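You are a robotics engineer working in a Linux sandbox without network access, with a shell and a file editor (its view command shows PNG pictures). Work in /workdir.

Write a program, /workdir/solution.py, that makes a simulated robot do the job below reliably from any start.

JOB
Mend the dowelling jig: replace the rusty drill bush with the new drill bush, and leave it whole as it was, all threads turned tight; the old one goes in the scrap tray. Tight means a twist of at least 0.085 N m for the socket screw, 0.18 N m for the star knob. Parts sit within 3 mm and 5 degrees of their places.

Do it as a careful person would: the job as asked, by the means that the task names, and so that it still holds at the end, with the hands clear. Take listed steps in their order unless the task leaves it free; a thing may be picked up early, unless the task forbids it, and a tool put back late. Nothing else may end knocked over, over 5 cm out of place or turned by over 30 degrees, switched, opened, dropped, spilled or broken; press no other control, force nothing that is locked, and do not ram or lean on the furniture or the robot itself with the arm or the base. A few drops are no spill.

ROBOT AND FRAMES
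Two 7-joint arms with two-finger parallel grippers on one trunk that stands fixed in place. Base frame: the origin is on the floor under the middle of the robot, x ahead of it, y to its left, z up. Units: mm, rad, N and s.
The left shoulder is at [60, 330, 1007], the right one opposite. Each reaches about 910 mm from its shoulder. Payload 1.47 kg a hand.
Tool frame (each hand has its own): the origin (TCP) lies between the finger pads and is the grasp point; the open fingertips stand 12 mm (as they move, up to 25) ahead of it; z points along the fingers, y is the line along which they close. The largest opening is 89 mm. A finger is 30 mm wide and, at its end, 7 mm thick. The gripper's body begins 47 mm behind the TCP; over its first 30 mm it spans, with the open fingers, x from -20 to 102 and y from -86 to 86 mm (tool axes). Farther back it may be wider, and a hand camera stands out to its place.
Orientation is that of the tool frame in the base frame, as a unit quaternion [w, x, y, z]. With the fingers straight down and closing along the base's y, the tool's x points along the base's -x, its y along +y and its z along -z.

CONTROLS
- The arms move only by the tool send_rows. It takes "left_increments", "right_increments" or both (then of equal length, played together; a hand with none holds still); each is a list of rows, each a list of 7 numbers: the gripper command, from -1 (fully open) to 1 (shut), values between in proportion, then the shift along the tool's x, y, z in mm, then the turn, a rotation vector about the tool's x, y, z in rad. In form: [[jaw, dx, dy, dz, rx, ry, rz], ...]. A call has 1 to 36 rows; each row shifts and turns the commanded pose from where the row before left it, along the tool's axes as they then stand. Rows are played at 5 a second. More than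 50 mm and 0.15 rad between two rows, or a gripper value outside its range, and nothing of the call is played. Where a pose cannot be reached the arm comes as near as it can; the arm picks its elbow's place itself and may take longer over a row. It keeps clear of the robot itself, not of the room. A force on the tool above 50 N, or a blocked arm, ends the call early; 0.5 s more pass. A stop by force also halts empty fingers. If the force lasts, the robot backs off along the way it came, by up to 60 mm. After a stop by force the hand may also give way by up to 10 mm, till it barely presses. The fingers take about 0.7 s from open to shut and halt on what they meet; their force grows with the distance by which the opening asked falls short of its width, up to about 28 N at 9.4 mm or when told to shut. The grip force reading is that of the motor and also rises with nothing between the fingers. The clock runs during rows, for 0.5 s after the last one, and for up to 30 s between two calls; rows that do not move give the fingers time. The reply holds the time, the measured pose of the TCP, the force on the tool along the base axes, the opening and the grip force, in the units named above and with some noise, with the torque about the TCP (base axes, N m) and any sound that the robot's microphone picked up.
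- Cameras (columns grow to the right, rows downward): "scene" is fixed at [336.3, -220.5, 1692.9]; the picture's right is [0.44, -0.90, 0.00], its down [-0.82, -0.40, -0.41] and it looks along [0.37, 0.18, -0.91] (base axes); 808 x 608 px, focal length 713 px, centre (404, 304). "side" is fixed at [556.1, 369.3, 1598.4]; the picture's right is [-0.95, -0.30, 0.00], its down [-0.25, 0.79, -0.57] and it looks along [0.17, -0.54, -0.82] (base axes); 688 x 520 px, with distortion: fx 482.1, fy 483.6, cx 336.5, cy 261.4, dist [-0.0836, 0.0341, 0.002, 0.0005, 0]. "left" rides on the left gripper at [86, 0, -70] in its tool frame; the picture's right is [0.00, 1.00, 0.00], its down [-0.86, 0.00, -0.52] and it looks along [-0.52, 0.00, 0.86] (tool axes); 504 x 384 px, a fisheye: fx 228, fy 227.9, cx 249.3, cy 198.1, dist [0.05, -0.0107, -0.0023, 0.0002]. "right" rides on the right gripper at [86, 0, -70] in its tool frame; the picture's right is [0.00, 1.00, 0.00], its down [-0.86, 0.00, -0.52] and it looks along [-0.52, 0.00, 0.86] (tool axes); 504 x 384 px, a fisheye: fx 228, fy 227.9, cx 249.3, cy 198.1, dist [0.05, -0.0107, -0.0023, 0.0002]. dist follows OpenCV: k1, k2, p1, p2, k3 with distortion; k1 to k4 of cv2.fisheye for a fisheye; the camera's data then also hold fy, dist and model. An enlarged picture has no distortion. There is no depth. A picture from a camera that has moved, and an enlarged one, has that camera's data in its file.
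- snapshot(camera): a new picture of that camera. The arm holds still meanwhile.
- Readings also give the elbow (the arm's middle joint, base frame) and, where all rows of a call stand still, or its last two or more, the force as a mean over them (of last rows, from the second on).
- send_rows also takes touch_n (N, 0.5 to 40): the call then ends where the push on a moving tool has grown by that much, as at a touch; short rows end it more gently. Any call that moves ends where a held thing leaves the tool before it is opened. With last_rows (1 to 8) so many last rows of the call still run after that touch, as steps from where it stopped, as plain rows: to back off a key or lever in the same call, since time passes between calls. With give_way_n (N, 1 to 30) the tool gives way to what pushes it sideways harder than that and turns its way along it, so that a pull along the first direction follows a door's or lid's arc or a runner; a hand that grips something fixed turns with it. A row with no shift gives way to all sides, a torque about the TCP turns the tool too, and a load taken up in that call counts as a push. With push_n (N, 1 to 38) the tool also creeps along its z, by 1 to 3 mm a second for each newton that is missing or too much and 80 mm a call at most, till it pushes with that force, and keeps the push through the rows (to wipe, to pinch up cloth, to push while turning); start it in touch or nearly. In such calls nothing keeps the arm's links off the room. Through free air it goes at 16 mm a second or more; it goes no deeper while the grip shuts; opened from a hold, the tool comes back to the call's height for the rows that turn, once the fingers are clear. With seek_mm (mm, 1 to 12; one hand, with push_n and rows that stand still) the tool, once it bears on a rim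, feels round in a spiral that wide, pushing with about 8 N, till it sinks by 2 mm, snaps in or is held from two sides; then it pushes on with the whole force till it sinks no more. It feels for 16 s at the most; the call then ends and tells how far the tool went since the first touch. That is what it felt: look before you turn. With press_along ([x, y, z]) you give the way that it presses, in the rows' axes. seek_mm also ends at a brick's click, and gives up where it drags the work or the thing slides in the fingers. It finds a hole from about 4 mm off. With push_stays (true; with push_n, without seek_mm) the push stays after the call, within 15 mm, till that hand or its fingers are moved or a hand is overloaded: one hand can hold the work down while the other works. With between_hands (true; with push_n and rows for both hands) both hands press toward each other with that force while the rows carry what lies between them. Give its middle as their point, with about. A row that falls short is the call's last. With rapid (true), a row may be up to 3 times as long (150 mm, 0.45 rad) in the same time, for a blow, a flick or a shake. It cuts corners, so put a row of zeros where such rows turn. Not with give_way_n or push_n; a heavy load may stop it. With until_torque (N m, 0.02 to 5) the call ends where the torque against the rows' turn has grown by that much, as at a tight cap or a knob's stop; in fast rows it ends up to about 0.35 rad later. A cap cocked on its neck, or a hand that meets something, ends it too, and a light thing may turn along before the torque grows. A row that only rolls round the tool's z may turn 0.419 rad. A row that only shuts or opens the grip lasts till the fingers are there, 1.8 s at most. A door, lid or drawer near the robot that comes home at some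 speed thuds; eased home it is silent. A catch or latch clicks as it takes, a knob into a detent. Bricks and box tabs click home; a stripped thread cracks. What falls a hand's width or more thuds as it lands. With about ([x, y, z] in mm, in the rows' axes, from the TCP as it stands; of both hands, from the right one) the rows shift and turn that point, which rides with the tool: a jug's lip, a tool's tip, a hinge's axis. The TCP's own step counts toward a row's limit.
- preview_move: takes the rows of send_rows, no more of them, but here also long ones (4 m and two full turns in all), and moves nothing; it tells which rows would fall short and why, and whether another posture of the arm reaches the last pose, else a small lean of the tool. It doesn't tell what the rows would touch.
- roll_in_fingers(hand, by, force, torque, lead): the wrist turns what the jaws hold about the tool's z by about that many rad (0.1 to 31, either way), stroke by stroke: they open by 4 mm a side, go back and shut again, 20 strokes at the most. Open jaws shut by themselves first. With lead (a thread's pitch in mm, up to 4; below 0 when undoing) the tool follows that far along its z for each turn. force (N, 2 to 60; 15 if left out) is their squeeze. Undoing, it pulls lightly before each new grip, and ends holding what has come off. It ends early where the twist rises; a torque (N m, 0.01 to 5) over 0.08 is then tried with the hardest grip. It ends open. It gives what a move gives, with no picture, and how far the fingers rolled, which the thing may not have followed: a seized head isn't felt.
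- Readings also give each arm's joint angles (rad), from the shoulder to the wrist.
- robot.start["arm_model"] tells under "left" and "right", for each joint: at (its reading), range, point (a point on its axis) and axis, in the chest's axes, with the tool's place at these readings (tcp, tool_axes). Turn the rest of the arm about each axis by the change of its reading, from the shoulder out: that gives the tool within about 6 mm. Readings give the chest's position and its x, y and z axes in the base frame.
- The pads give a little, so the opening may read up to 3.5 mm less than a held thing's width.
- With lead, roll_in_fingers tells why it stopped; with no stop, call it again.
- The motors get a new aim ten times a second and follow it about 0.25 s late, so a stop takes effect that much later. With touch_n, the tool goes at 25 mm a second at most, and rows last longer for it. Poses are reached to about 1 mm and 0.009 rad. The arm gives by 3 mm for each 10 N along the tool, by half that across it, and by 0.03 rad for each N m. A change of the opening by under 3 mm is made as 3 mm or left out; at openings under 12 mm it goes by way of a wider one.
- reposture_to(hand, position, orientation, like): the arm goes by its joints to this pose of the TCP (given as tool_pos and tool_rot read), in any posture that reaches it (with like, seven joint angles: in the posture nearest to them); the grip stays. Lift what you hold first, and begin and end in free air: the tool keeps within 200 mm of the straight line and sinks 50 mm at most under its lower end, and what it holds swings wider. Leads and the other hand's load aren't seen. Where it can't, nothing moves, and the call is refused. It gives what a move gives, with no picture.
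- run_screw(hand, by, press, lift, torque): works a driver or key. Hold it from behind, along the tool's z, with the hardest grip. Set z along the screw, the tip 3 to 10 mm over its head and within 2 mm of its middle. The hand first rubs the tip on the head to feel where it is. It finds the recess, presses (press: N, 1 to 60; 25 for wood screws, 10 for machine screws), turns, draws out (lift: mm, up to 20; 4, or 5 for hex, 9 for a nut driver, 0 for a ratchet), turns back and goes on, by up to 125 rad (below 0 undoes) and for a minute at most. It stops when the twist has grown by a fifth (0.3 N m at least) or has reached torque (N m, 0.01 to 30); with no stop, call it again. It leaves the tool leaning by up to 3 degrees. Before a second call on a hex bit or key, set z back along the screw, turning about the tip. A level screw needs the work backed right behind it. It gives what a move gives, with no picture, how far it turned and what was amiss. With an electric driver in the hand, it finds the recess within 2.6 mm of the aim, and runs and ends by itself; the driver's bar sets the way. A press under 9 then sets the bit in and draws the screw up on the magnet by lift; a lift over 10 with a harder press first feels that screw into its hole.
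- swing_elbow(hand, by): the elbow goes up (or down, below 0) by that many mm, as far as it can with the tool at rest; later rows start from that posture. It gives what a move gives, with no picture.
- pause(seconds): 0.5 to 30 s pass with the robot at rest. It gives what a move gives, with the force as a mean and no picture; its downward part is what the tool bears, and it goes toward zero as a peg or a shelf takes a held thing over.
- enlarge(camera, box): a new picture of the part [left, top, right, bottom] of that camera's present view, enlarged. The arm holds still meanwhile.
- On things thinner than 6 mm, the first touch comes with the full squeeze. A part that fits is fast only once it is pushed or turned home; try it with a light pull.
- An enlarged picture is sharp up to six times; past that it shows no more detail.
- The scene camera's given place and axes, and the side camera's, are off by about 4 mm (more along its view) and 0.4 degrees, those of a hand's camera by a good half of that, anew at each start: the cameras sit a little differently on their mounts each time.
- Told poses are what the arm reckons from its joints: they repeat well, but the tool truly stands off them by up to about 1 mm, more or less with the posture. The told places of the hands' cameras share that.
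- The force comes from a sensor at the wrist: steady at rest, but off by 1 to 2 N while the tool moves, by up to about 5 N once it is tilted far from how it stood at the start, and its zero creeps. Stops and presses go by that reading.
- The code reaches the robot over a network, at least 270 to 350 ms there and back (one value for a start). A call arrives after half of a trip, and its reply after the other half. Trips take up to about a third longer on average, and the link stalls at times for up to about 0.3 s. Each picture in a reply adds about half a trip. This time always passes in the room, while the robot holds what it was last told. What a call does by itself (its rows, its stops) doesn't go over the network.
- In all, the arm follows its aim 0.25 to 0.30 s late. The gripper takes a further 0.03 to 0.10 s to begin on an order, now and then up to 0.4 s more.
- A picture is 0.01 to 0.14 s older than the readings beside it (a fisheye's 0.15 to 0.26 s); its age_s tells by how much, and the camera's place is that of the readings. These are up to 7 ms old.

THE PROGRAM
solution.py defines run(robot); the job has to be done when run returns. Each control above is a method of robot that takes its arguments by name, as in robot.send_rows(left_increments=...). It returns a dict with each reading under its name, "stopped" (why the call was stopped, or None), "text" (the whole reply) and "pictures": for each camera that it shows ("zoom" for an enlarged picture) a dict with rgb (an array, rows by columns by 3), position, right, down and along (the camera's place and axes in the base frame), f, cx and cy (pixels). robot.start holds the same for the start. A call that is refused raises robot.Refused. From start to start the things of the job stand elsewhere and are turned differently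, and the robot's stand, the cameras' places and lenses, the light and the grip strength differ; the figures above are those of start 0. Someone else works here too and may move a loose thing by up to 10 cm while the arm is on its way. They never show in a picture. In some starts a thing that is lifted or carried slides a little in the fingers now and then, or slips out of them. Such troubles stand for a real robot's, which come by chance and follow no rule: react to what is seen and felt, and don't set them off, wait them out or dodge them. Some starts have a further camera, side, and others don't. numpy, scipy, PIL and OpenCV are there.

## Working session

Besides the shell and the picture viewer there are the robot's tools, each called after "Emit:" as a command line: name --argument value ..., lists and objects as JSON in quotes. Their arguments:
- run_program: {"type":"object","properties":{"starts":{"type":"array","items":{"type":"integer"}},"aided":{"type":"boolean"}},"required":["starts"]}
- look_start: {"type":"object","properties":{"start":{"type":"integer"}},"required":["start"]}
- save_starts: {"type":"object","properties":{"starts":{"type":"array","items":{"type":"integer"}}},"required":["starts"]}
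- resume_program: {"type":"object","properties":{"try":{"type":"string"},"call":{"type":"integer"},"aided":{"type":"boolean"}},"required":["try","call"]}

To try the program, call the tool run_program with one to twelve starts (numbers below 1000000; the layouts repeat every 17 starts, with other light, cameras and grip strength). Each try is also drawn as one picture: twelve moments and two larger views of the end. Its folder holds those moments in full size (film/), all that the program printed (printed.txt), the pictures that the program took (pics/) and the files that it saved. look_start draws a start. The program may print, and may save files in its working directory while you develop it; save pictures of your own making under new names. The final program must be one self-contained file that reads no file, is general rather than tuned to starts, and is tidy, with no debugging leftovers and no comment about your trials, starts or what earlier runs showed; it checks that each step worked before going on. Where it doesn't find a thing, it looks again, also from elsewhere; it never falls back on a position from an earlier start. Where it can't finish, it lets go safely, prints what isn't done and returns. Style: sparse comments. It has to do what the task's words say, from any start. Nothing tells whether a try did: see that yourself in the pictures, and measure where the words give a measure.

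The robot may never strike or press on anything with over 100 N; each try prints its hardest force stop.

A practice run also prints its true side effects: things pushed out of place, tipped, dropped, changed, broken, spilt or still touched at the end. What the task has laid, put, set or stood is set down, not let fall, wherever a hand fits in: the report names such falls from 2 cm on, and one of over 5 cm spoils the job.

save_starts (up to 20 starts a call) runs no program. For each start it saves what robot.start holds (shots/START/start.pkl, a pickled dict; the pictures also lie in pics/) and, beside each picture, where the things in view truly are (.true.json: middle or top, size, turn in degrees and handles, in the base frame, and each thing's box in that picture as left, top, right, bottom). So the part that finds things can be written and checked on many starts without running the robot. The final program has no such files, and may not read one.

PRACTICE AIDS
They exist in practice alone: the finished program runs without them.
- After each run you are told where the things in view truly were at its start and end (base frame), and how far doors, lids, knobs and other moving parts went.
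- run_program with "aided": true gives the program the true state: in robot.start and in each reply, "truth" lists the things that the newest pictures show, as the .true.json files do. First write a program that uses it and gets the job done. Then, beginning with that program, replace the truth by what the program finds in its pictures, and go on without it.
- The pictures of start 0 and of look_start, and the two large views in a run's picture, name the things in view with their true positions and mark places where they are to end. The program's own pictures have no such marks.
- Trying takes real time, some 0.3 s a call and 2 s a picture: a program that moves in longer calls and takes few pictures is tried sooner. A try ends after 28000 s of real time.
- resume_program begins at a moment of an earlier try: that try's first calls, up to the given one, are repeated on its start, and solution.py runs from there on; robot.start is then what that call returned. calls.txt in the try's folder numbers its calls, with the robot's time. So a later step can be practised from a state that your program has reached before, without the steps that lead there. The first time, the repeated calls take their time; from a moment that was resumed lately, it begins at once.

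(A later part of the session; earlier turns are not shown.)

```bash
cd /workdir; cat src/e_bench.py src/f_hands.py
```

```text
# ---------------------------------------------------------------- knowing where things are

MAT, BENCH = 749.0, 740.0
SURE = 0.6          # share of an outline that must be seen to believe a pose
QUARTER = PI / 2


class Bench:
    """The things on the bench, and the looking that keeps their poses true."""

    def __init__(self, robot):
        self.link = Link(robot)
        self.right, self.left = Arm(self.link, 'right'), Arm(self.link, 'left')
        self.fixed = {name: np.eye(4) for name in ('scene', 'side') if name in robot.start['pictures']}
        lengthwise, lying = (0, PI), ((0, QUARTER - 0.15), (0, QUARTER + 0.09))
        bush_grips = [Grip((0, 0, 33), 14, 6.5), Grip((0, 0, 22), 20, 6)]
        self.board = Part('board', board_shape(), 2 * PI)
        self.block = Part('key block', block_shape(), PI)
        self.tray = Part('scrap tray', tray_shape(), PI, is_yellow)
        self.key = Part('hex key', key_shape(), PI, is_red,
                        [Grip((0, 0, 104), 20, 16, lengthwise, 20), Grip((0, 0, 104), 76, 6, (QUARTER, -QUARTER))],
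                        [(0, QUARTER), (0, QUARTER - 0.07)])
        self.body = Part('jig', body_shape(), 2 * PI, is_blue,
                         [Grip((u, 0, 24), 56, 5, lengthwise, 16) for u in (-42, 42)])
        self.plate = Part('keeper plate', plate_shape(), 2 * PI, None, [Grip((0, 0, 5), 52, 3, lengthwise)])
        self.bar = Part('stop bar', bar_shape(), PI, is_red,
                        [Grip((0, 0, 8), 18, 0.5, lengthwise, 9), Grip((0, 0, 8), 16, 4, lengthwise)], [(0, QUARTER)])
        self.knob = Part('star knob', knob_shape(), PI / 3, None, [Grip((0, 0, 15), 28, 7, np.arange(6) * PI / 3, 11)])
        self.screws = [Part('socket screw', screw_shape(), 0, None, [Grip((0, 0, 23), 10, 1.8, None, 8)], lying[:1])
                       for _ in SCREW_SEATS]
        self.bushes = [Part('drill bush', bush_shape(), 0, None, bush_grips, lying) for _ in BUSH_SEATS]
        self.new = Part('new bush', bush_shape(), 0, None, bush_grips, (*lying, (0, PI)))
        seats = [(self.block, self.board, (-72, -250, 0)), (self.key, self.block, (0, 0, 4)),
                 (self.plate, self.body, (0, 0, 34)), (self.bar, self.body, (*STUD, 44)),
                 (self.knob, self.body, (*STUD, 60)),
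                 *((screw, self.plate, (*at, -10)) for screw, at in zip(self.screws, SCREW_SEATS)),
                 *((bush, self.body, (*at, 10)) for bush, at in zip(self.bushes, BUSH_SEATS))]
        for part, parent, at in seats:
            part.parent, part.offset = part.seat = parent, frame(at)
        self.key.offset = self.key.offset @ frame(yaw=QUARTER)
        self.key.seat = self.block, self.key.offset
        self.parts = [self.board, self.tray, self.body, self.new] + [part for part, _, _ in seats]

    @staticmethod
    def root(part):
        while isinstance(part.parent, Part) and part.name != 'hex key':
            part = part.parent
        return part

    def known(self, *without):
        return [p for p in self.parts if self.root(p).offset is not None and not self.root(p).lost
                and not any(p.rides_on(other) for other in without)]

    def figure(self, part):
        """The shape of a part with all that rides on it."""
        def within(p):
            return np.eye(4) if p is part else within(p.parent) @ p.offset
        shape = Shape()
        for p in self.parts:
            if p.rides_on(part):
                shape.add(p.shape, within(p), outlined=p is part or p is not self.key)
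        return shape

    def relief(self, *without):
        held = [arm.held for arm in (self.left, self.right) if arm.held]
        shapes = [Shape().add(p.shape, p.pose, False) for p in self.known(*without, *held)]
        behind = Shape(50).box(200, 440, 0, 260, (345, 0))
        return Relief(shapes + [Shape().add(behind, self.board.pose, False)], BENCH)

    def zoom(self, camera, points, *subjects):
        """A view from a hand (an Arm) or a fixed camera, with all but its subjects as cover."""
        if isinstance(camera, Arm):
            view = camera.picture(points)
        else:
            picture = self.link.enlarge(camera, self.link.robot.start['pictures'][camera], points)
            view = View(picture, self.fixed[camera] @ camera_pose(picture), Shape())
        for part in self.known(*subjects):
            view.cover.add(part.shape, part.pose, False)
        return view

    @staticmethod
    def around(points, margin):
        return grid(*zip(points.min(0) - [margin, margin, 0], points.max(0) + [margin, margin, 0]))

    def rate(self, view, part, shape, T):
        share = 1.0 if part.colour is None else view.colour_share(shape, T, part.colour)
        return view.score(shape, T) * min(1.0, 0.3 + 10 * share)

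    def match(self, view, part, T, radius=8.0, turn=0.12, ways=FLAT):
        """The best (rating, pose) of a part near an expected pose."""
        shape = self.figure(part)
        middle = carry(T, shape.skin.mean(0))
        size = norm(carry(T, shape.skin)[:, :2] - middle[:2], axis=1).max()
        step = max(radius / 9, 0.7)
        turns = [0] if not part.period and tilt_of(T) < 0.3 else spread(-turn, turn, 1.5 * step / size)
        found = view.sweep(shape, [twist([0, 0, 0], a * UP, middle) @ T for a in turns], radius, step)
        poses = [fit([view], shape, F, ways, 1.5 * step + 0.5) for _, F in found[:2]]
        return max(((self.rate(view, part, shape, F), F) for F in poses), key=lambda f: f[0], default=(0, T))

    def scan(self, view, part, centre, radius):
        """Likely (rating, pose) of a part lying anyhow within a radius, best first."""
        shape, relief = self.figure(part), self.relief(part)
        size = np.ptp(shape.skin, axis=0).max()
        step, cell = np.clip(size / 30, 1.5, 4), max(24, size / 2.5)
        if part.colour:
            mask = part.colour(*view.rgb.astype(float).transpose(2, 0, 1))
        else:
            mask = np.hypot(*(norm(g, axis=2) for g in view.slopes(1))) > 0.07
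        mask = mask.astype(np.uint8)
        for _, corners, _, size_of in view.cover.solids:
            if size_of < 100 and part is not self.body and corners[:, 2].max() > MAT + 5:
                hull = cv2.convexHull(np.clip(view.project(corners)[0], -3000, 3000).astype(np.int32))
                cv2.fillConvexPoly(mask, hull, 0)
                cv2.polylines(mask, [hull], True, 0, 5)
        total = cv2.integral(np.pad(mask, 100))
        span, found = spread(-radius, radius, cell), []
        for xy in centre[:2] + grid(span, span):
            floor = min(relief.under(xy), MAT + 44)
            pixel, scale = view.project(np.array([*xy, floor + 15]))
            if not view.inside(pixel):
                continue
            (u, v), r = pixel.astype(int) + 100, min(int(0.7 * cell / scale), 99)
            if (total[v + r, u + r] + total[v - r, u - r] - total[v + r, u - r] - total[v - r, u + r]) * scale < 25:
                continue
            floors = {floor, min(floor, MAT)} if part is not self.body else {MAT}
            poses = [part.resting(rest, xy, yaw, z) for z in floors for rest in part.rests
                     for yaw in self.yaws(part, rest, 3.5 * step / size)]
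            found += view.sweep(shape, poses, 0.6 * cell, step)[:4]
        poses = [fit([view], shape, T, FLAT, 1.5 * step) for _, T in sorted(found, key=lambda f: -f[0])[:16]]
        rated = sorted(((self.rate(view, part, shape, T), T) for T in poses), key=lambda f: -f[0])
        return [(rating, T) for rating, T in rated if relief.clearance(shape.skin, T, 0) > -60]

    @staticmethod
    def yaws(part, rest, step):
        period = part.period if abs(rest[2, 2]) > 0.9 else 2 * PI
        return spread(0, period, step)[:-1] if period else [0.0]

    def survey(self):
        """Find the board, and on or near it the jig, the tray and the new bush."""
        for camera in self.fixed:
            middle = np.array([720, -100, MAT])
            view = self.zoom(camera, self.around(middle[None], 420), self.board)
            shape = self.figure(self.board)
            found = view.sweep(shape, [frame(middle, yaw) for yaw in spread(-0.2, 0.2, 0.025)], 240, 6)
            T = fit([view], shape, found[0][1], FLAT, 9)
            if view.score(shape, T) > 0.35:
                self.board.pose = T
                break
        else:
            raise Trouble('the board was not found')
        self.tray.pose = self.board.pose @ frame((85, -250, 0))
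        self.body.pose, self.new.pose = self.board.pose, self.board.pose @ frame((40, 270, 0))
        self.body.lost = self.new.lost = True
        for camera in self.fixed:
            view = self.zoom(camera, carry(self.board.pose, self.board.shape.skin), self.body)
            for rating, T in self.scan(view, self.body, self.board.pose[:3, 3], 340)[:1]:
                if rating > 0.45:
                    self.body.pose, self.body.lost = T, False
                    return
        raise Trouble('the jig was not found')


# ---------------------------------------------------------------- handling things

class Plan:
    def __init__(self, arm, grip, grasp, goal):
        self.arm, self.grip, self.grasp, self.goal = arm, grip, grasp, goal


class Handler(Bench):
    """Finds, takes, carries and puts down."""
    SAFE = MAT + 95     # empty fingertips travel above this

    def parking(self, arm):
        return arm.posed(arm.shoulder * [1, 1, 0] + [520, -210 * arm.side, 980])

    def park(self, arm):
        if apart(arm.pose, self.parking(arm)) > 30:
            self.travel(arm, self.parking(arm))

    def hand(self, arm, opening=0):
        points = hand_points(round(max(arm.width, opening)))
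        if arm.held:
            points = np.vstack([points, carry(arm.held.offset, self.figure(arm.held).skin)])
        return points

    def go(self, arm, goal, opening=None):
        self.park(self.left if arm is self.right else self.right)
        self.travel(arm, goal, opening)

    def travel(self, arm, goal, opening=None):
        """Rise, pass over whatever is in the way and come down; a load is carried low."""
        relief, points, start = self.relief(), self.hand(arm, opening or 0), arm.pose
        poses = [start] + arm.between(start, goal, 9, 0.046)
        margin, over = (6, 7) if arm.held else (9, 12)
        need = np.array([T[2, 3] + over - relief.clearance(points, T, margin) for T in poses])
        need = np.array([need[max(i - 2, 0):i + 3].max() for i in range(len(need))])
        if not arm.held and norm(goal[:2, 3] - start[:2, 3]) > 30:
            need = np.maximum(need, self.SAFE + 25)
        index = np.arange(len(poses))
        level = np.linspace(start[2, 3], goal[2, 3], len(poses))
        if arm.held:
            level = np.maximum(start[2, 3] - 9 * index, goal[2, 3] - 9 * index[::-1]).clip(level.min())
        heights = np.maximum(level, (need - 9 * abs(index[:, None] - index)).max(1))
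        route = [raised(poses[i], heights[i] - poses[i][2, 3]) for i in sorted({*index[::3], index[-1]})]
        rows = arm.rows_through(arm.between(start, route[0], 25, 0.1)) if heights[0] > start[2, 3] + 1 else []
        if opening:
            arm.set_jaw(opening)
        rows += arm.rest_rows(bool(rows)) + arm.rows_through(route[1:], route[0] if rows else start)
        if heights[-1] > goal[2, 3] + 0.01:
            rows += arm.rest_rows() + arm.rows_through(arm.between(route[-1], goal, 20, 0.1), route[-1])
        arm.arrive(arm.send(rows), goal)

    def lookout(self, point, height, arms, roll=0.0):
        """An arm, and its pose with the camera about over a point."""
        for back in (60, 20, 100, -20, 150, 210):
            for arm in arms:
                T = arm.posed((*point[:2], height), roll)
                T = arm.posed(carry(T, (-back, 0, 0)), roll)
                if arm.spare(T) > 15 and norm((T[:3, 3] - arm.shoulder)[:2]) > 470:
                    return arm, T
        return None, None

    def see(self, arm, part, radius=8.0, turn=0.12):
        """Measure a part from where the hand is; if it is not there, search and give False."""
        part = self.root(part)
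        if not part.lost and self.measure(arm, part, radius, turn):
            return True
        if arm.held:
            raise Trouble(f'the {part.name} is not where it was')
        self.search(part)
        return False

    def measure(self, arm, part, radius=8.0, turn=0.12):
        outline = carry(part.pose, self.figure(part).skin)
        view = self.zoom(arm, self.around(outline, radius), part)
        ways = np.eye(6) if part is self.key else LEVEL if part is self.body and not arm.held else FLAT
        rating, T = self.match(view, part, part.pose, radius, turn, ways)
        if rating > SURE:
            part.pose, part.lost = T, False
        return rating > SURE

    def refine(self, arm, part, shape=None, ways=SHIFT):
        """A close look at one part, or a feature of it; gives its pose."""
        shape = shape or part.shape
        view = self.zoom(arm, self.around(carry(part.pose, shape.skin), 6), part)
        T = fit([view], shape, part.pose, ways, 1.5)
        return T if view.score(shape, T) > 0.4 else part.pose

    def search(self, part):
        """Look for a part near its last place, then farther off and from other sides."""
        part.lost, last = True, part.pose
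        middle = np.array([*carry(last, part.shape.skin.mean(0))[:2], MAT])
        tiles = middle + 230 * np.array([(0, 0, 0), (0, -1, 0), (0, 1, 0), (1, 0, 0), (-1, 0, 0), (0, -2, 0)])
        looks = [(middle, 0.0), (middle, 'scene'), (middle, 2.0), (middle, 'side'), (middle, -2.0)]
        for centre, source in looks + [(tile, source) for source in ('scene', 0.0) for tile in tiles[1:]]:
            if source in self.fixed:
                self.park(self.left)
                self.park(self.right)
            elif isinstance(source, str):
                continue
            else:
                source, T = self.lookout(centre, MAT + 190, self.arms_for(centre), source)
                if source is None:
                    continue
                self.go(source, T, 89)
            part.attach(None, last)
            view = self.zoom(source, self.around(centre[None], 135), part)
            for rating, T in self.scan(view, part, centre, 130)[:2]:
                if rating > 0.5 and self.confirm(part, T):
                    return
        part.pose = last
        raise Trouble(f'the {part.name} was not found')

    def confirm(self, part, T):
        """Check a likely pose from close by, against the other ways the part may lie there."""
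        middle = carry(T, part.shape.skin.mean(0))
        arm, goal = self.lookout(middle, MAT + 150, self.arms_for(middle))
        if arm is None:
            return False
        self.go(arm, goal, 89)
        view = self.zoom(arm, self.around(carry(T, part.shape.skin), 14), part)
        floor = carry(T, part.shape.skin)[:, 2].min()
        poses = [T] + [part.resting(rest, middle[:2], yaw_of(T) + flip, floor)
                       for rest in part.rests for flip in (0, PI) if len(part.rests) > 1]
        rating, T = max((self.match(view, part, T, 12, 0.25) for T in poses), key=lambda f: f[0])
        if rating > SURE:
            part.pose, part.lost = T, False
        return rating > SURE

    def arms_for(self, point):
        near = self.right.spare(self.right.posed((*point[:2], MAT + 150))) > -40
        return [self.right, self.left] if near or point[1] < 0 else [self.left, self.right]

    def inspect(self, arm):
        """Measure how the held part sits in the fingers."""
        part = arm.held
        shape = self.figure(part)
        for radius in (3, 12):
            view = self.zoom(arm, self.around(carry(part.pose, shape.skin), radius + 2), part)
            moves = grid(spread(-radius, radius, radius / 3), spread(-radius, radius, radius / 2) / 40)
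            poses = [arm.pose @ twist([0, 0, dz], [0, turn, 0], [0, 0, 15]) @ part.offset for dz, turn in moves]
            found = view.sweep(shape, poses, radius, radius / 5)[:4]
            poses = [fit([view], shape, T, np.eye(6), 1.5, shape.skin.mean(0))
                     for T in [part.pose] + [T for _, T in found]]
            ratings = [view.score(shape, T) - 0.01 * apart(T, part.pose) for T in poses]
            if max(ratings) > 0.55:
                part.pose = poses[np.argmax(ratings)]
                return
        raise Trouble(f'the {part.name} sits badly in the fingers')

    def grasps(self, part, arm, leans, roll):
        """(cost, grip, tool pose in the part's frame) for the ways that a hand can come at a part."""
        up, found = part.pose[2, :3], []
        for rank, grip in enumerate(part.grips):
            headings = grip.headings
            if headings is None:
                headings = np.arange(24) * PI / 12 if abs(up[2]) > 0.9 else np.arctan2(up[1], up[0]) + [0, PI]
            for heading, lean in grid(headings, leans):
                T = part.pose @ grip.tool(heading, lean)
                slope = np.arccos(np.clip(-T[2, 2], -1, 1))
                if slope < 1.1 and abs(T[2, 1]) < 0.12 and arm.reaches(T, 45):
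                    cost = 12 * slope + 3 * rank + abs(arm.roll(T) - roll) + 0.05 * max(40 - arm.spare(T), 0)
                    found.append((cost, grip, heading, lean))
        return sorted(found, key=lambda f: f[0])

    def fits(self, arm, grip, T, relief):
        opening = grip.opening + 14 * (arm is self.left)
        return all(relief.clearance(hand_points(min(w, 89)), T, 1) > 1 for w in (grip.width, opening))

    def plan(self, part, goals, arms, leans=(0.0,), roll=0.0):
        """The cheapest arm, grasp and goal with which a part can be taken and put, or None."""
        relief, best, least = self.relief(part), None, np.inf
        for extra, arm in enumerate(arms):
            for cost, grip, heading, lean in self.grasps(part, arm, leans, roll):
                cost += 4 * extra
                if cost >= least:
                    break
                for depth, aside in grid([grip.depth, grip.depth / 2, 0], [0, 7, -7] if lean else [0]):
                    grasp = grip.tool(heading, lean, depth - 7 * abs(np.sin(lean)), aside)
                    if (depth == grip.depth or lean) and self.fits(arm, grip, part.pose @ grasp, relief):
                        break
                else:
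                    continue
                for more, goal in goals:
                    T = goal @ grasp
                    total = cost + more + 0.3 * abs(arm.roll(T) - roll) + 6 * np.arccos(np.clip(-T[2, 2], -1, 1))
                    if cost + more >= least:
                        break
                    if total < least and T[2, 2] < -0.45 and arm.reaches(T, 30) and self.fits(arm, grip, T, relief):
                        best, least = Plan(arm, grip, grasp, goal), total
        return best

    def spots(self, part, rest=np.eye(4)):
        """(cost, pose) of free places on the mat in easy reach of the right hand, best first."""
        relief, here, found = self.relief(part), part.pose, []
        room = relief.room(MAT)
        places = carry(self.board.pose, grid(spread(-150, 150, 10), spread(-310, 310, 10), [0]))
        reach = norm((places - self.right.shoulder)[:, :2], axis=1)
        places = places[(reach > 500) & (reach < 680) & (room[relief.cells(places)] > 20)]
        for turn in np.arange(-12, 12) * PI / 12:
            T = part.resting(rest, np.zeros(2), yaw_of(here) + turn, MAT)
            foot = carry(T, part.shape.skin)[::3] * [1, 1, 0]
            free = room[relief.cells(places[:, None] + foot)].min(0)
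            cost = (norm((places - here[:3, 3])[:, :2], axis=1) / 40 + abs(turn) * (part.period > 2)
                    + np.maximum(28 - free, 0) / 2 + 1e3 * (free < 12))
            found += [(cost[i], frame((*places[i, :2], 0)) @ T) for i in np.argsort(cost)[:12] if cost[i] < 1e3]
        return sorted(found, key=lambda f: f[0])

    def approach(self, part, choose):
        """Plan, look from over the part, and bring the open fingers round it; gives the plan."""
        for _ in range(4):
            if self.root(part).lost:
                self.search(self.root(part))
            plan = choose()
            if plan is None:
                raise Trouble(f'there is no way to take the {part.name}')
            arm, T = plan.arm, part.pose @ plan.grasp
            opening = min(plan.grip.opening + 14 * (arm is self.left), 89)
            rise = max(self.SAFE + 25 - T[2, 3], 45)
            while rise > 45 and arm.spare(raised(T, rise)) < 8:
                rise -= 5
            self.go(arm, raised(T, rise), max(opening, 40))
            if self.see(arm, part) and apart(T, part.pose @ plan.grasp) < 10:
                break
        else:
            raise Trouble(f'the {part.name} does not stay put')
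        if part is not self.root(part) and part is not self.plate:
            part.pose = self.refine(arm, part, ways=FLAT)
        T = part.pose @ plan.grasp
        if part is self.key and plan.grasp[2, 2] < -0.99:
            T = frame(T[:3, 3], yaw_of(T), 0, PI)
        top = carry(part.pose, self.figure(part).skin)[:, 2].max()
        over = raised(T, min(top + 28 - T[2, 3], rise))
        arm.set_jaw(opening)
        arm.move(over, 20)
        arm.settle(over, within=0.6)
        left = arm.feel(T, 4)
        if left > 3:
            raise Trouble(f'the fingers met something over the {part.name}')
        if arm.link.readings['stopped']:
            arm.move(raised(arm.pose, 1))
        return plan

    def take(self, part, choose):
        plan = self.approach(part, choose)
        self.close_on(plan.arm, part, plan.grip)
        return plan

    @staticmethod
    def close_on(arm, part, grip):
        arm.grip(part, grip.width)
        off = carry(part.offset, grip.point)[1]
        part.offset = frame((0, -off, 0)) @ part.offset

    def draw_out(self, arm, height):
        """Lift the held part straight up; it must come freely."""
        zero = arm.force[2]
        arm.send(arm.rows_through(arm.between(arm.pose, raised(arm.pose, 4), 2, 0.1)) + arm.rest_rows(2))
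        if arm.force[2] < zero - 4.5:
            arm.move(raised(arm.pose, -2))
            raise Trouble(f'the {arm.held.name} is stuck')
        arm.move(raised(arm.pose, height - 4), 8)

    def put(self, plan):
        """Set the held part down by feel at the plan's goal."""
        arm = plan.arm
        T = plan.goal @ inv(arm.held.offset)
        self.go(arm, raised(T, 17 if arm.held is self.plate else 8))
        arm.feel(raised(T, -7), 2, 3)
        self.let_go(arm, plan.grip)

    def let_go(self, arm, grip, parent=None):
        part = arm.held
        arm.release(min(grip.opening + 14 * (arm is self.left), 89), parent)
        if parent is None:
            self.lay(part)
        top = carry(part.pose, self.figure(part).skin)[:, 2].max()
        arm.move(raised(arm.pose, top + 38 - arm.pose[2, 3]), 15)

    def lay(self, part):
        """Take a part that was let go to be lying in its nearest rest."""
        T = part.pose
        middle = carry(T, part.shape.skin)
        middle = (middle.min(0) + middle.max(0))[:2] / 2
        rest = max(part.rests, key=lambda R: R[2, 2] * T[2, 2] + norm(R[2, :2]) * norm(T[2, :2]))
        yaw = yaw_of(T) if abs(rest[2, 2]) > 0.9 else np.arctan2(T[1, 2], T[0, 2]) - np.arctan2(rest[1, 2], rest[0, 2])
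        part.pose = part.resting(rest, middle, yaw, min(self.relief(part).under(middle), MAT + 4))

    def handy(self, part):
        """Whether a part stands upright and clear on the mat, in reach of the right hand."""
        if part.lost or part.parent is not None or tilt_of(part.pose) > 0.1:
            return False
        clear = self.relief(part).clearance(part.shape.skin, raised(part.pose, 3), 8) > 0
        return clear and self.plan(part, [(0, part.pose)], [self.right]) is not None

    def fetch(self, part):
        """Bring a loose part, however it lies, to stand handy."""
        arms, leans = [self.right, self.left], np.radians(np.arange(-120, 121, 10))

        def choose():
            return (self.plan(part, self.spots(part), arms, leans)
                    or self.plan(part, self.spots(part, part.rests[min(1, len(part.rests) - 1)]), arms, leans))
        for _ in range(5):
            if part.lost:
                self.search(part)
            if self.handy(part):
                return
            self.put(self.take(part, choose))
        raise Trouble(f'the {part.name} could not be stood up')
```

```bash
cd /workdir; cat dev/base1.py; echo ------; cat dev/e8.py | head -120; cat vt.py; cat lay.py; python3 lay.py; cat ms.py mont.py; ls runs
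```

```text
def wrap(x): return (x+np.pi)%(2*np.pi)-np.pi
def head(h,pitch=0): return down(h+np.pi)@Rot.from_euler('y',pitch).as_matrix()
class Arm2(Arm):
    def sync(s): s.p=s.pos; s.r=s.rot
    def az(s,p=None):
        p=s.p if p is None else p
        return np.arctan2(p[1]-(330 if s.n=='left' else -330),p[0]-60)
    @property
    def h(s):
        g=s.az()-q7(s); return g+wrap(np.arctan2(s.r[1,0],s.r[0,0])-g)
    def rows(s,rows,**k):
        r=Arm.rows(s,rows,**k)
        for w in rows: s.p=s.p+s.r@np.array(w[1:4],float); s.r=s.r@Rot.from_rotvec(w[4:7]).as_matrix()
        if r['stopped'] or 'push_n' in k or np.linalg.norm(s.p-s.pos)>6: s.sync()
        return r
    def to(s,p,h=None,step=40,still=0,**k):
        h0=s.h; h=h0 if h is None else h; p=np.array(p,float)
        n=int(max(1,np.ceil(np.linalg.norm(p-s.p)/step),np.ceil(abs(h-h0)/0.135)))
        rows=[];pp,rr=s.p,s.r
        for i in range(1,n+1):
            q=s.p+(p-s.p)*i/n; r=head(h0+(h-h0)*i/n)
            rows.append([s.jaw,*(rr.T@(q-pp)),*Rot.from_matrix(rr.T@r).as_rotvec()]); pp,rr=q,r
        rows+=[[s.jaw,0,0,0,0,0,0]]*still
        for i in range(0,len(rows),36):
            r=s.rows(rows[i:i+36],**k)
            if r['stopped']: break
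        return r
    def settle(s,p,tol=0.35):
        for i in range(3):
            e=np.array(p)-s.pos
            if np.hypot(*e[:2])<tol and abs(e[2])<0.5: break
            s.to(s.p+0.8*e)
        print('   settle',i,np.array(p)-s.pos)
    def pick(s,y,per=np.pi,p=None):
        return y+per*round((s.az(p)-y)/per)
    def rep(s,tag=''):
        L=s.R.last
        print(tag,'#%d'%s.R.ncall,L['time_s'],s.pos,'e',s.pos-s.p,'h %.1f'%np.degrees(s.h),'w',s.width,'F',s.force,'Tz',L[s.n+'_torque'][2],'q7 %.2f'%q7(s),L['stopped'] or '')
        for l in L['text'].split('\n'):
            if 'sound' in l or 'hear' in l: print('   !!',l)
def setup(robot):
    R=Rob(robot); R.reply=robot.start; R.left=Arm2(R,'left'); R.right=Arm2(R,'right'); R.left.sync(); R.right.sync(); return R
def stroke(a,ang,wopen,p0,back=True):
    rows=[]
    if back:
        a.jaw=jaw(wopen); rows=[[a.jaw,0,0,0,0,0,0]]+rollrows(a.jaw,-ang,a.p[2]-p0[2])
    rows+=[[1,0,0,0,0,0,0]]+rollrows(1,ang,ang/2/np.pi); a.jaw=1
    return a.rows(rows)
def short(R,*names):
    print('      T',[(t['name'][:9],t['centre'],t['yaw'],t['tilt']) for t in R.reply['truth'] if 'centre' in t and any(n in t['name'] for n in names)])
def look(R,a,X,rad,tag):
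    p=R.zoom(a.n,boxof(handcam(a),X,rad),tag); p['truth']=R.reply['truth']
------
def run(robot):
    R=setup(robot); a=R.right
    K=R.truth('tee handle hex key')[0]; J,y=jigtruth(R)
    kc=np.array([*K['centre'][:2],862.])
    az=a.az(kc)
    r=R.call('reposture_to',hand='right',position=[kc[0]-40,kc[1],990],orientation=[0,np.cos((az)/2),np.sin((az)/2),0],like=[az,0.5,0,1.4,0,1.2,0]); a.sync(); a.rep('repost'); print(R.last['right_joint angles'])
    look(R,a,kc-[0,0,40],90,'key0')
    a.jaw=jaw(50); H=-np.pi/2
    a.to(kc+[0,0,75],H); look(R,a,kc-[0,0,20],70,'key1'); print(R.truth('tee handle hex key'))
    K=R.truth('tee handle hex key')[0]
    a.to(kc,step=15); a.grip(0); a.rep('grip'); R.zoom('right',[130,60,370,300],'keygrip')
    a.to(kc+[0,0,60],step=8); a.rep('lift'); R.zoom('right',[130,60,370,300],'keyheld'); R.zoom('right',[220,100,280,160],'keytip'); print(R.truth('tee handle hex key'))
    S=J(-57,-10,799+109+7)
    a.to(S+[0,0,25]); a.to(S+[0,0,25],a.az()); a.to(S,step=8); a.rep('over'); R.zoom('right',[200,80,300,180],'over')
    R.zoom('scene',boxof(robot.start['pictures']['scene'],J(-57,-10,815),50),'sceneover')
    short(R,'screw','hex')
    for by,tq in ((-13,None),(20,0.14)):
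        k={} if tq is None else {'torque':tq}
        r=R.call('run_screw',hand='right',by=by,press=8,lift=5,**k); a.sync(); a.rep('run'); R.extra(); print(R.last['right_tool_rot'],{k:v for k,v in r.items() if not k.startswith(('left','right','chest')) and k not in('text','truth','pictures')}); short(R,'screw','hex','body')
        a.to(S+[0,0,5],step=4); a.rep('up'); R.zoom('right',[200,80,300,180],'after'); short(R,'screw','hex','body')
    R.save()
import pickle,sys,time,glob
exec(open('src/a_geometry.py').read()+open('src/b_vision.py').read())
np.set_printoptions(precision=2,suppress=True,linewidth=200)
def toolof(p):
    r=p['read']; n=p['cam']; w,x,y,z=r[n+'_tool_rot']; T=np.eye(4); T[:3,:3]=Rotation.from_quat([x,y,z,w]).as_matrix(); T[:3,3]=r[n+'_tool_pos']; return T
def mkview(p,mend=np.eye(4)):
    C=camera_pose(p); cover=None
    if p['cam'] in('left','right'):
        t=toolof(p); C=t@mend@inv(t)@C; cover=Shape().add(finger_shape(p['read'][p['cam']+'_gripper_width'],1.0),t)
    return View(p,C,cover)
def draw(v,items,k=2):
    im=cv2.resize(np.ascontiguousarray(v.rgb[...,::-1]),None,fx=k,fy=k,interpolation=cv2.INTER_CUBIC)
    for sh,T in items:
        for u in v.samples(sh,T)[1]: cv2.circle(im,tuple(np.rint((u+.5)*k*8-4).astype(int)),10,(0,255,0),-1,cv2.LINE_AA,3)
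    return im
def tile(ims,cols,name='m.png'):
    h=max(i.shape[0] for i in ims); w=max(i.shape[1] for i in ims)
    ims=[np.pad(i,((0,h-i.shape[0]),(0,w-i.shape[1]),(0,0))) for i in ims]
    while len(ims)%cols: ims.append(np.zeros_like(ims[0]))
    cv2.imwrite(name,np.vstack([np.hstack(ims[i:i+cols]) for i in range(0,len(ims),cols)]))
def jig(knob=True,bar=True,plate=True):
    s=Shape().add(body_shape())
    for at in BUSH_SEATS: s.add(bush_shape(),frame((*at,10)))
    if plate:
        s.add(plate_shape(),frame((0,0,34)))
        for at in SCREW_SEATS: s.add(screw_shape(),frame((*at,24)))
    if bar: s.add(bar_shape(),frame((*STUD,44)))
    if knob: s.add(knob_shape(),frame((*STUD,60)))
    return s
def tr(p,name): return [t for t in p.get('truth',p['read'].get('truth',[])) if t['name']==name]
import json,numpy as np,pickle
for s in range(17):
    T=[]
    for c in('scene','side','left','right'):
        try: T+=json.load(open(f'shots/{s}/pics/000_{c}.true.json'))['things']
        except Exception as e: pass
    g=lambda n:[t for t in T if t['name']==n]
    b=g('dowelling jig body')[0]; nb=[t for t in g('drill bush') if t['foot_top_z'][0]<755][0]
    k=g('tee handle hex key')[0]; tr=g('scrap tray')[0]; bd={'centre':[tr['top'][0]-85,tr['top'][1]+250]}
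    y=np.radians(b['yaw']); c=np.array(b['centre'][:2]); M=np.array([[np.cos(y),-np.sin(y)],[np.sin(y),np.cos(y)]])
    sr=np.array([60,-330]); sl=np.array([60,330])
    d=lambda p,s:int(np.linalg.norm(np.array(p[:2])-s))
    st=pickle.load(open(f'shots/{s}/start.pkl','rb'))
    print(s,'board',bd['centre'][:2],'jig',c,b['yaw'],'scrR',[d(c+M@[u,-10],sr) for u in(-57,57)],'scrL',[d(c+M@[u,-10],sl) for u in(-57,57)],'new',nb['centre'],nb['tilt'],'L',d(nb['centre'],sl),'R',d(nb['centre'],sr),'key',d(k['centre'],sr),k['yaw'],'tray',d(tr['top'],sr),'chest',st['chest position'])
0 board [705.0, -100.0] jig [ 637. -106.] -43.0 scrR [587, 637] scrL [665, 779] new [662.0, 167.0, 769.0] 0 L 623 R 780 key 573 -90.0 tray 730 chest [0.1, 0.1, 1007.1]
1 board [705.0, -100.0] jig [ 619. -166.] -105.0 scrR [606, 546] scrL [714, 765] new [832.0, 131.0, 769.0] 0 L 797 R 899 key 573 -90.0 tray 730 chest [0.2, 0.2, 1007.1]
2 board [705.0, -200.0] jig [ 704. -205.] -40.0 scrR [613, 685] scrL [780, 894] new [840.0, 148.0, 749.0] 82 L 800 R 914 key 585 -90.0 tray 739 chest [0.0, -0.0, 1007.1]
3 board [705.0, -100.0] jig [ 656. -158.] -147.0 scrR [672, 562] scrL [780, 745] new [743.0, 171.0, 769.0] 0 L 701 R 847 key 573 -90.0 tray 730 chest [-0.1, 0.0, 1007.2]
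4 board [705.0, -150.0] jig [ 663. -128.] -135.0 scrR [683, 580] scrL [757, 741] new [782.0, 184.0, 760.0] 0 L 736 R 886 key 577 -90.0 tray 733 chest [0.0, -0.1, 1007.1]
5 board [755.0, -200.0] jig [ 723. -186.] -93.0 scrR [686, 655] scrL [800, 866] new [797.0, 78.0, 769.0] 0 L 778 R 842 key 634 -90.0 tray 789 chest [-0.0, -0.1, 1007.0]
6 board [705.0, -200.0] jig [ 634. -168.] -124.0 scrR [635, 547] scrL [745, 759] new [826.0, 93.0, 769.0] 0 L 801 R 875 key 585 -90.0 tray 739 chest [0.1, -0.1, 1007.0]
7 board [705.0, -100.0] jig [688.  12.] -76.0 scrR [722, 693] scrL [660, 735] new [685.0, 138.0, 769.0] 0 L 653 R 780 key 573 -90.0 tray 730 chest [0.3, -0.0, 1006.8]
8 board [705.0, -100.0] jig [648.  53.] -130.0 scrR [753, 644] scrL [657, 627] new [766.0, 215.0, 769.0] 0 L 715 R 891 key 576 -90.0 tray 730 chest [-0.1, 0.2, 1007.0]
9 board [705.0, -150.0] jig [ 605. -185.] -95.0 scrR [576, 537] scrL [707, 779] new [685.0, 147.0, 769.0] 0 L 651 R 786 key 577 -90.0 tray 733 chest [-0.1, 0.2, 1007.2]
10 board [705.0, -150.0] jig [ 648. -256.] -57.0 scrR [560, 611] scrL [772, 884] new [728.0, 188.0, 760.0] 0 L 682 R 845 key 577 -90.0 tray 733 chest [-0.1, -0.1, 1007.1]
11 board [705.0, -50.0] jig [644.  41.] -83.0 scrR [709, 660] scrL [613, 676] new [734.0, 241.0, 769.0] 0 L 679 R 883 key 573 -90.0 tray 730 chest [-0.1, 0.2, 1007.0]
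12 board [705.0, -100.0] jig [671.  27.] -63.0 scrR [703, 696] scrL [630, 723] new [758.0, 246.0, 760.0] 0 L 703 R 904 key 573 -90.0 tray 730 chest [0.0, -0.0, 1006.9]
13 board [705.0, -50.0] jig [ 689. -113.] -95.0 scrR [681, 634] scrL [733, 791] new [791.0, 289.0, 760.0] 0 L 732 R 957 key 573 -90.0 tray 730 chest [-0.0, -0.0, 1007.0]
14 board [705.0, -100.0] jig [701. -91.] -134.0 scrR [731, 628] scrL [769, 748] new [713.0, 149.0, 769.0] 0 L 677 R 809 key 573 -90.0 tray 730 chest [-0.1, -0.0, 1007.0]
15 board [705.0, -100.0] jig [ 634. -135.] -68.0 scrR [595, 602] scrL [684, 784] new [755.0, 170.0, 769.0] 0 L 713 R 856 key 573 -90.0 tray 730 chest [0.2, -0.2, 1007.1]
16 board [705.0, -200.0] jig [ 648. -202.] -91.0 scrR [607, 581] scrL [748, 824] new [778.0, 136.0, 760.0] 0 L 743 R 855 key 585 -90.0 tray 739 chest [-0.1, 0.0, 1007.0]
import sys,pickle,cv2,numpy as np
# ms.py COLS W run:idx,idx ...
cols=int(sys.argv[1]); w=int(sys.argv[2]); ims=[]
import glob
for a in sys.argv[3:]:
    r,*ix=a.split(':'); d=glob.glob(f'runs/{r}*')[0] if '_' not in r else 'runs/'+r
    S=pickle.load(open(d+'/shots.pkl','rb'))
    I=range(len(S)) if not ix else [int(i) for i in ix[0].split(',')]
    for i in I:
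        p=S[i]; im=p['rgb'] if 'rgb' in p else cv2.imdecode(p['png'],1)[...,::-1]
        im=np.ascontiguousarray(im[...,::-1]); s=w/max(im.shape[:2]); im=cv2.resize(im,None,fx=s,fy=s,interpolation=cv2.INTER_AREA if s<1 else cv2.INTER_CUBIC)
        c=np.zeros((w,w,3),np.uint8); c[:im.shape[0],:im.shape[1]]=im[:w,:w]; cv2.putText(c,f"{r}:{i} {p.get('tag','')}",(4,16),0,.5,(0,0,255),1); ims.append(c)
while len(ims)%cols: ims.append(np.zeros_like(ims[0]))
cv2.imwrite('m.png',np.vstack([np.hstack(ims[i:i+cols]) for i in range(0,len(ims),cols)]))
import sys,cv2,numpy as np
def mont(files,out,cols=2,w=808,h=608):
    ims=[]
    for f in files:
        im=cv2.imread(f) if isinstance(f,str) else f
        s=min(w/im.shape[1],h/im.shape[0])
        im=cv2.resize(im,None,fx=s,fy=s,interpolation=cv2.INTER_AREA if s<1 else cv2.INTER_CUBIC)
        c=np.zeros((h,w,3),np.uint8); c[:min(h,im.shape[0]),:min(w,im.shape[1])]=im[:h,:w]
        if isinstance(f,str): cv2.putText(c,f.split('/')[-1][:-4],(5,18),0,0.55,(0,0,255),2)
        ims.append(c)
    while len(ims)%cols: ims.append(np.zeros((h,w,3),np.uint8))
    cv2.imwrite(out,np.vstack([np.hstack(ims[i:i+cols]) for i in range(0,len(ims),cols)]))
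if __name__=='__main__':
    cols=int(sys.argv[1]); w=int(sys.argv[2])
    mont(sys.argv[3:],'m.png',cols,w,int(w*0.76))
002_start0
003_start0
004_start0
005_start0
006_start0
007_start1
007_start10
007_start11
007_start12
007_start2
007_start3
007_start4
007_start5
007_start6
007_start7
007_start8
007_start9
008_start0
009_start0
010_start0
011_start0
011_start15
011_start9
```

View /workdir/start0/pics/000_scene.png

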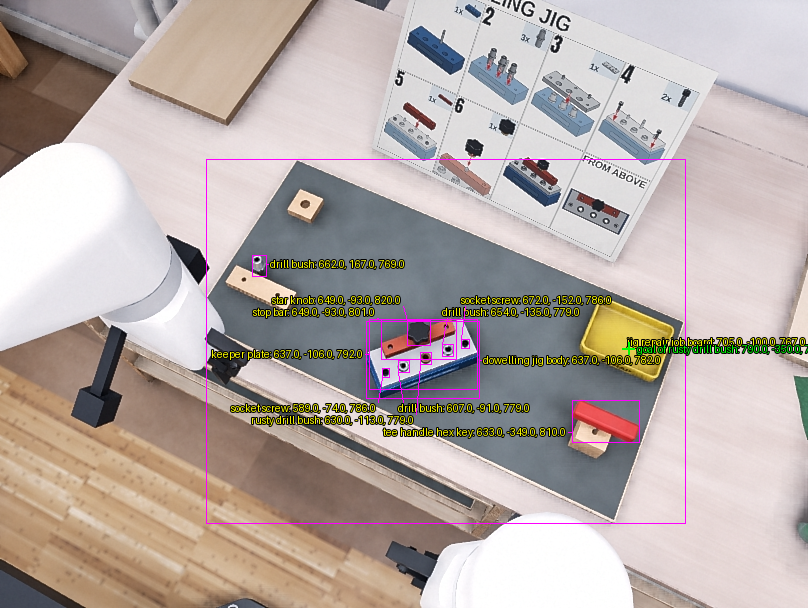

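```bash
cd /workdir; cat dev/base0.py; cat dev/e7.py; cut -c1-220 runs/010_start0/printed.txt | head -70; ls runs/010_start0; cat runs/010_start0/calls.txt | head -20
```

```text
import numpy as np, cv2, pickle, time
from scipy.spatial.transform import Rotation as Rot
np.set_printoptions(precision=2,suppress=True,linewidth=160)
def down(yaw):
    return Rot.from_euler('z',yaw).as_matrix()@np.diag([-1.,1,-1])
def jaw(width): return float(np.clip(1-2*width/89.,-1,1))
class Arm:
    def __init__(s,R,name): s.R=R; s.n=name; s.jaw=-1.
    @property
    def pos(s): return np.array(s.R.last[s.n+'_tool_pos'])
    @property
    def rot(s):
        w,x,y,z=s.R.last[s.n+'_tool_rot']; return Rot.from_quat([x,y,z,w]).as_matrix()
    @property
    def yaw(s):
        r=s.rot; return np.arctan2(-r[1,0],-r[0,0])
    @property
    def width(s): return s.R.last[s.n+'_gripper_width']
    @property
    def force(s): return np.array(s.R.last.get(s.n+'_mean force',s.R.last[s.n+'_wrist_force']))
    def rows(s,rows,**k):
        return s.R.call('send_rows',**{s.n+'_increments':[[float(x) for x in r] for r in rows]},**k)
    def plan(s,pos,rot,step=40,turn=0.14,p0=None,r0=None):
        p0=s.pos if p0 is None else p0; r0=s.rot if r0 is None else r0
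        rv=Rot.from_matrix(r0.T@rot).as_rotvec(); d=np.array(pos)-p0
        n=int(max(1,np.ceil(np.linalg.norm(d)/step),np.ceil(np.linalg.norm(rv)/turn)))
        out=[];r=r0
        for i in range(n):
            out.append([s.jaw,*(r.T@d/n),*(rv/n)]); r=r@Rot.from_rotvec(rv/n).as_matrix()
        return out
    def go(s,pos,rot=None,step=40,still=0,**k):
        rot=s.rot if rot is None else rot
        rows=s.plan(pos,rot,step)+[[s.jaw,0,0,0,0,0,0]]*still
        for i in range(0,len(rows),36):
            r=s.rows(rows[i:i+36],**k)
            if r['stopped']: break
        return r
    def grip(s,w,n=1):
        s.jaw=jaw(w); return s.rows([[s.jaw,0,0,0,0,0,0]]*n)
    def rep(s,tag=''):
        L=s.R.last
        print(tag,'t',L['time_s'],s.n,s.pos,'yaw %.2f'%np.degrees(s.yaw),'z',s.rot[:2,2]*1000,'w',s.width,'g',L[s.n+'_grasp_force'],'F',s.force,'T',L[s.n+'_torque'],'q',L[s.n+'_joint angles'],'stop',L['stopped'],flush=True)
class Rob:
    def __init__(s,robot):
        s.r=robot; s.last=robot.start; s.left=Arm(s,'left'); s.right=Arm(s,'right'); s.shots=[]; s.ncall=0
    def call(s,name,**k):
        r=getattr(s.r,name)(**k); s.ncall+=1
        if 'left_tool_pos' in r: s.last=r
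        s.reply=r
        return r
    def extra(s):
        for l in s.reply['text'].split('\n'):
            if not l.startswith(('left_','right_','chest','time_s')): print('    |',l)
    def truth(s,name):
        return [t for t in s.reply.get('truth',[]) if t['name']==name]
    def ptruth(s,*names):
        for t in s.reply.get('truth',[]):
            if not names or any(n in t['name'] for n in names): print('    T',t['name'],t.get('centre'),t.get('yaw'),t.get('tilt'),t.get('foot_top_z'))
    def zoom(s,cam,box,tag=''):
        r=s.call('enlarge',camera=cam,box=[int(b) for b in box]); p=dict(r['pictures']['zoom']); p['cam']=cam; p['tag']=tag;p['box']=box
        p['read']={k:v for k,v in s.last.items() if k not in('pictures','text','arm_model')}; s.shots.append(p); return p
    def snap(s,cam,tag=''):
        r=s.call('snapshot',camera=cam); p=dict(r['pictures'][cam]); p['cam']=cam; p['tag']=tag
        p['read']={k:v for k,v in s.last.items() if k not in('pictures','text','arm_model')}; s.shots.append(p); return p
    def save(s): pickle.dump(s.shots,open('shots.pkl','wb'))
def tip(w): return float(np.interp(w,[0,10,14,20,30,40,52,70,89],[24.5,24.9,25,25,24.7,24,22.4,18.5,12]))
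def rollrows(j,ang,dz=0,maxr=0.41):
    n=int(np.ceil(abs(ang)/maxr)); return [[j,0,0,dz/n,0,0,ang/n]]*n
def q7(a): return a.R.last[a.n+'_joint angles'][6]*(1 if a.n=='right' else -1)
def project(p,X):
    X=np.atleast_2d(X)-p['position']; c=np.stack([X@p['right'],X@p['down'],X@p['along']],-1)
    if p.get('model')=='fisheye':
        r=np.hypot(c[:,0],c[:,1])+1e-9; t=np.arctan2(r,c[:,2]); k=p['dist']
        s=t*(1+k[0]*t**2+k[1]*t**4+k[2]*t**6+k[3]*t**8)/r
        return np.stack([p['cx']+p['f']*s*c[:,0],p['cy']+p['fy']*s*c[:,1]],-1)
    return np.stack([p['cx']+p['f']*c[:,0]/c[:,2],p['cy']+p['f']*c[:,1]/c[:,2]],-1)
def handcam(a):
    p=dict(f=228.,fy=227.9,cx=249.3,cy=198.1,dist=[0.05,-0.0107,-0.0023,0.0002],model='fisheye'); r=a.rot
    p['position']=a.pos+r@[86,0,-70]; p['right']=r@[0,1,0]; p['down']=r@[-.8562,0,-.5167]; p['along']=r@[-.5167,0,.8562]
    return p
def boxof(p,X,rad):
    X=np.array(X,float); uv=project(p,X)[0]; h=p['f']*rad/np.linalg.norm(X-p['position'])
    return [uv[0]-h,uv[1]-h,uv[0]+h,uv[1]+h]
LOG=open('log.txt','w')
_print=print
def print(*a,**k):
    k.pop('flush',None); _print(*a,file=LOG,flush=True,**k)
UV={'dowelling jig body':[(0,0)],'keeper plate':[(0,0)],'stop bar':[(0,17)],'socket screw':[(-57,-10),(57,-10)],'drill bush':[(-32,-10),(32,-10)],'rusty drill bush':[(0,-10)]}
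def jigtruth(R):
    b=R.truth('dowelling jig body')[0]; y=np.radians(b['yaw']); c=np.array(b['centre'][:2]); A=[];B=[]
    for t in R.reply['truth']:
        for uv in UV.get(t['name'],[]):
            p=c+np.array([[np.cos(y),-np.sin(y)],[np.sin(y),np.cos(y)]])@uv
            if np.linalg.norm(p-t['centre'][:2])<2: A.append(uv);B.append(t['centre'][:2])
    A=np.array(A,float);B=np.array(B); a=A-A.mean(0); b=B-B.mean(0)
    if len(A)>2: y=np.arctan2((a[:,0]*b[:,1]-a[:,1]*b[:,0]).sum(),(a*b).sum())
    M=np.array([[np.cos(y),-np.sin(y)],[np.sin(y),np.cos(y)]]); c=B.mean(0)-M@A.mean(0)
    return (lambda u,v,z: np.array([*(c+M@[u,v]),z])),y
def near_yaw(a,y,per,q=0):
    want=a.yaw+(q7(a)-q); return y+per*round((want-y)/per)
def goy(a,pos,yaw,**k):
    d=yaw-a.yaw
    if abs(d)>1.5: a.rows(rollrows(a.jaw,-d))
    return a.go(pos,down(yaw),**k)
def run(robot):
    R=setup(robot); a=R.right; a.jaw=1
    a.to([700,-230,860]); a.to([700,-230,785],step=20); a.to([700,-230,775],step=2,touch_n=2); a.grip(42); a.to([700,-230,870]); look(R,a,[700,-230,760],30,'knob')
    J,y=jigtruth(R); H=a.pick(y); a.jaw=jaw(28)
    a.to(J(0,17,870),H); R.snap('right')
    a.to(J(0,17,825.5),step=15); a.grip(0)
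    a.to(J(0,17,860),step=8)
    a.to([600,-230,860]); a.to([600,-230,786],step=20); a.to([600,-230,778],step=2,touch_n=2); a.rep('bar down'); a.grip(30); a.to([600,-230,870]); look(R,a,[600,-230,760],65,'bar')
    S=5*np.pi/3
    for u in (57,-57):
        J,y=jigtruth(R); a.jaw=jaw(17)
        a.to(J(u,-10,850)); a.rows(rollrows(a.jaw,2.65-q7(a)))
        P=J(u,-10,818.8); a.to(P,step=10); a.settle(P); a.rep('at screw')
        for i in range(11):
            stroke(a,-S,17,a.p if i==0 else P+[0,0,i*5/6],i>0); a.rep('out%d'%i); short(R,'screw','body')
            if i>=5:
                f0=a.force[2]; p=a.p.copy(); a.to(p+[0,0,2],step=1,still=2); a.rep('  pull')
                if a.force[2]>-2: 
                    a.to(p+[0,0,4],step=1,still=2); a.rep('  pull2'); short(R,'screw'); a.to(p+[0,0,.5],step=2); break
                a.to(p,step=2)
        a.grip(17); short(R,'screw'); a.to(J(u,-10,865)); look(R,a,J(u,-10,800),25,'screw up'); short(R,'screw')
    J,y=jigtruth(R); a.jaw=jaw(66)
    a.to(J(0,0,870),H); look(R,a,J(0,0,790),85,'screws up')
    P=J(0,0,783+22.4-1); a.to(P,step=20); a.settle(P); a.grip(0); a.rep('plate')
    a.to(P+[0,0,12],step=2,still=2); a.rep('lift'); short(R,'screw','plate','body','bush')
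    a.to(P+[0,0,50],step=4,still=2); a.rep('lift'); short(R,'screw','plate','body','bush')
    R.zoom('right',[130,40,370,280],'plate held')
    Q=np.array([640,30,P[2]-34]); a.to(Q+[0,0,84]); a.to(Q+[0,0,14],step=15); short(R,'screw','plate')
    a.to(Q-[0,0,3],step=2,touch_n=4); a.rep('plate down'); short(R,'screw','plate'); a.grip(66); short(R,'screw','plate')
    a.to(Q+[0,0,90]); look(R,a,[640,30,760],85,'plate on mat')
    a.jaw=jaw(24); a.to(J(0,-10,870)); look(R,a,J(0,0,785),85,'open jig')
    print('CALL',R.ncall)
    R.save()
calls.txt
film
film.png
log.txt
pics
printed.txt
shots.pkl
solution.py
1 3.0 s send_rows
2 6.0 s send_rows
3 7.9 s send_rows
4 9.4 s send_rows
5 10.4 s send_rows
6 11.5 s send_rows
7 12.5 s send_rows
8 13.6 s send_rows
9 14.6 s send_rows
10 15.7 s send_rows
11 16.7 s send_rows
12 17.8 s send_rows
13 19.0 s send_rows
14 20.3 s send_rows
15 23.4 s send_rows
16 26.8 s send_rows
17 27.9 s send_rows
18 29.1 s send_rows
19 32.2 s send_rows
20 35.6 s send_rows
```

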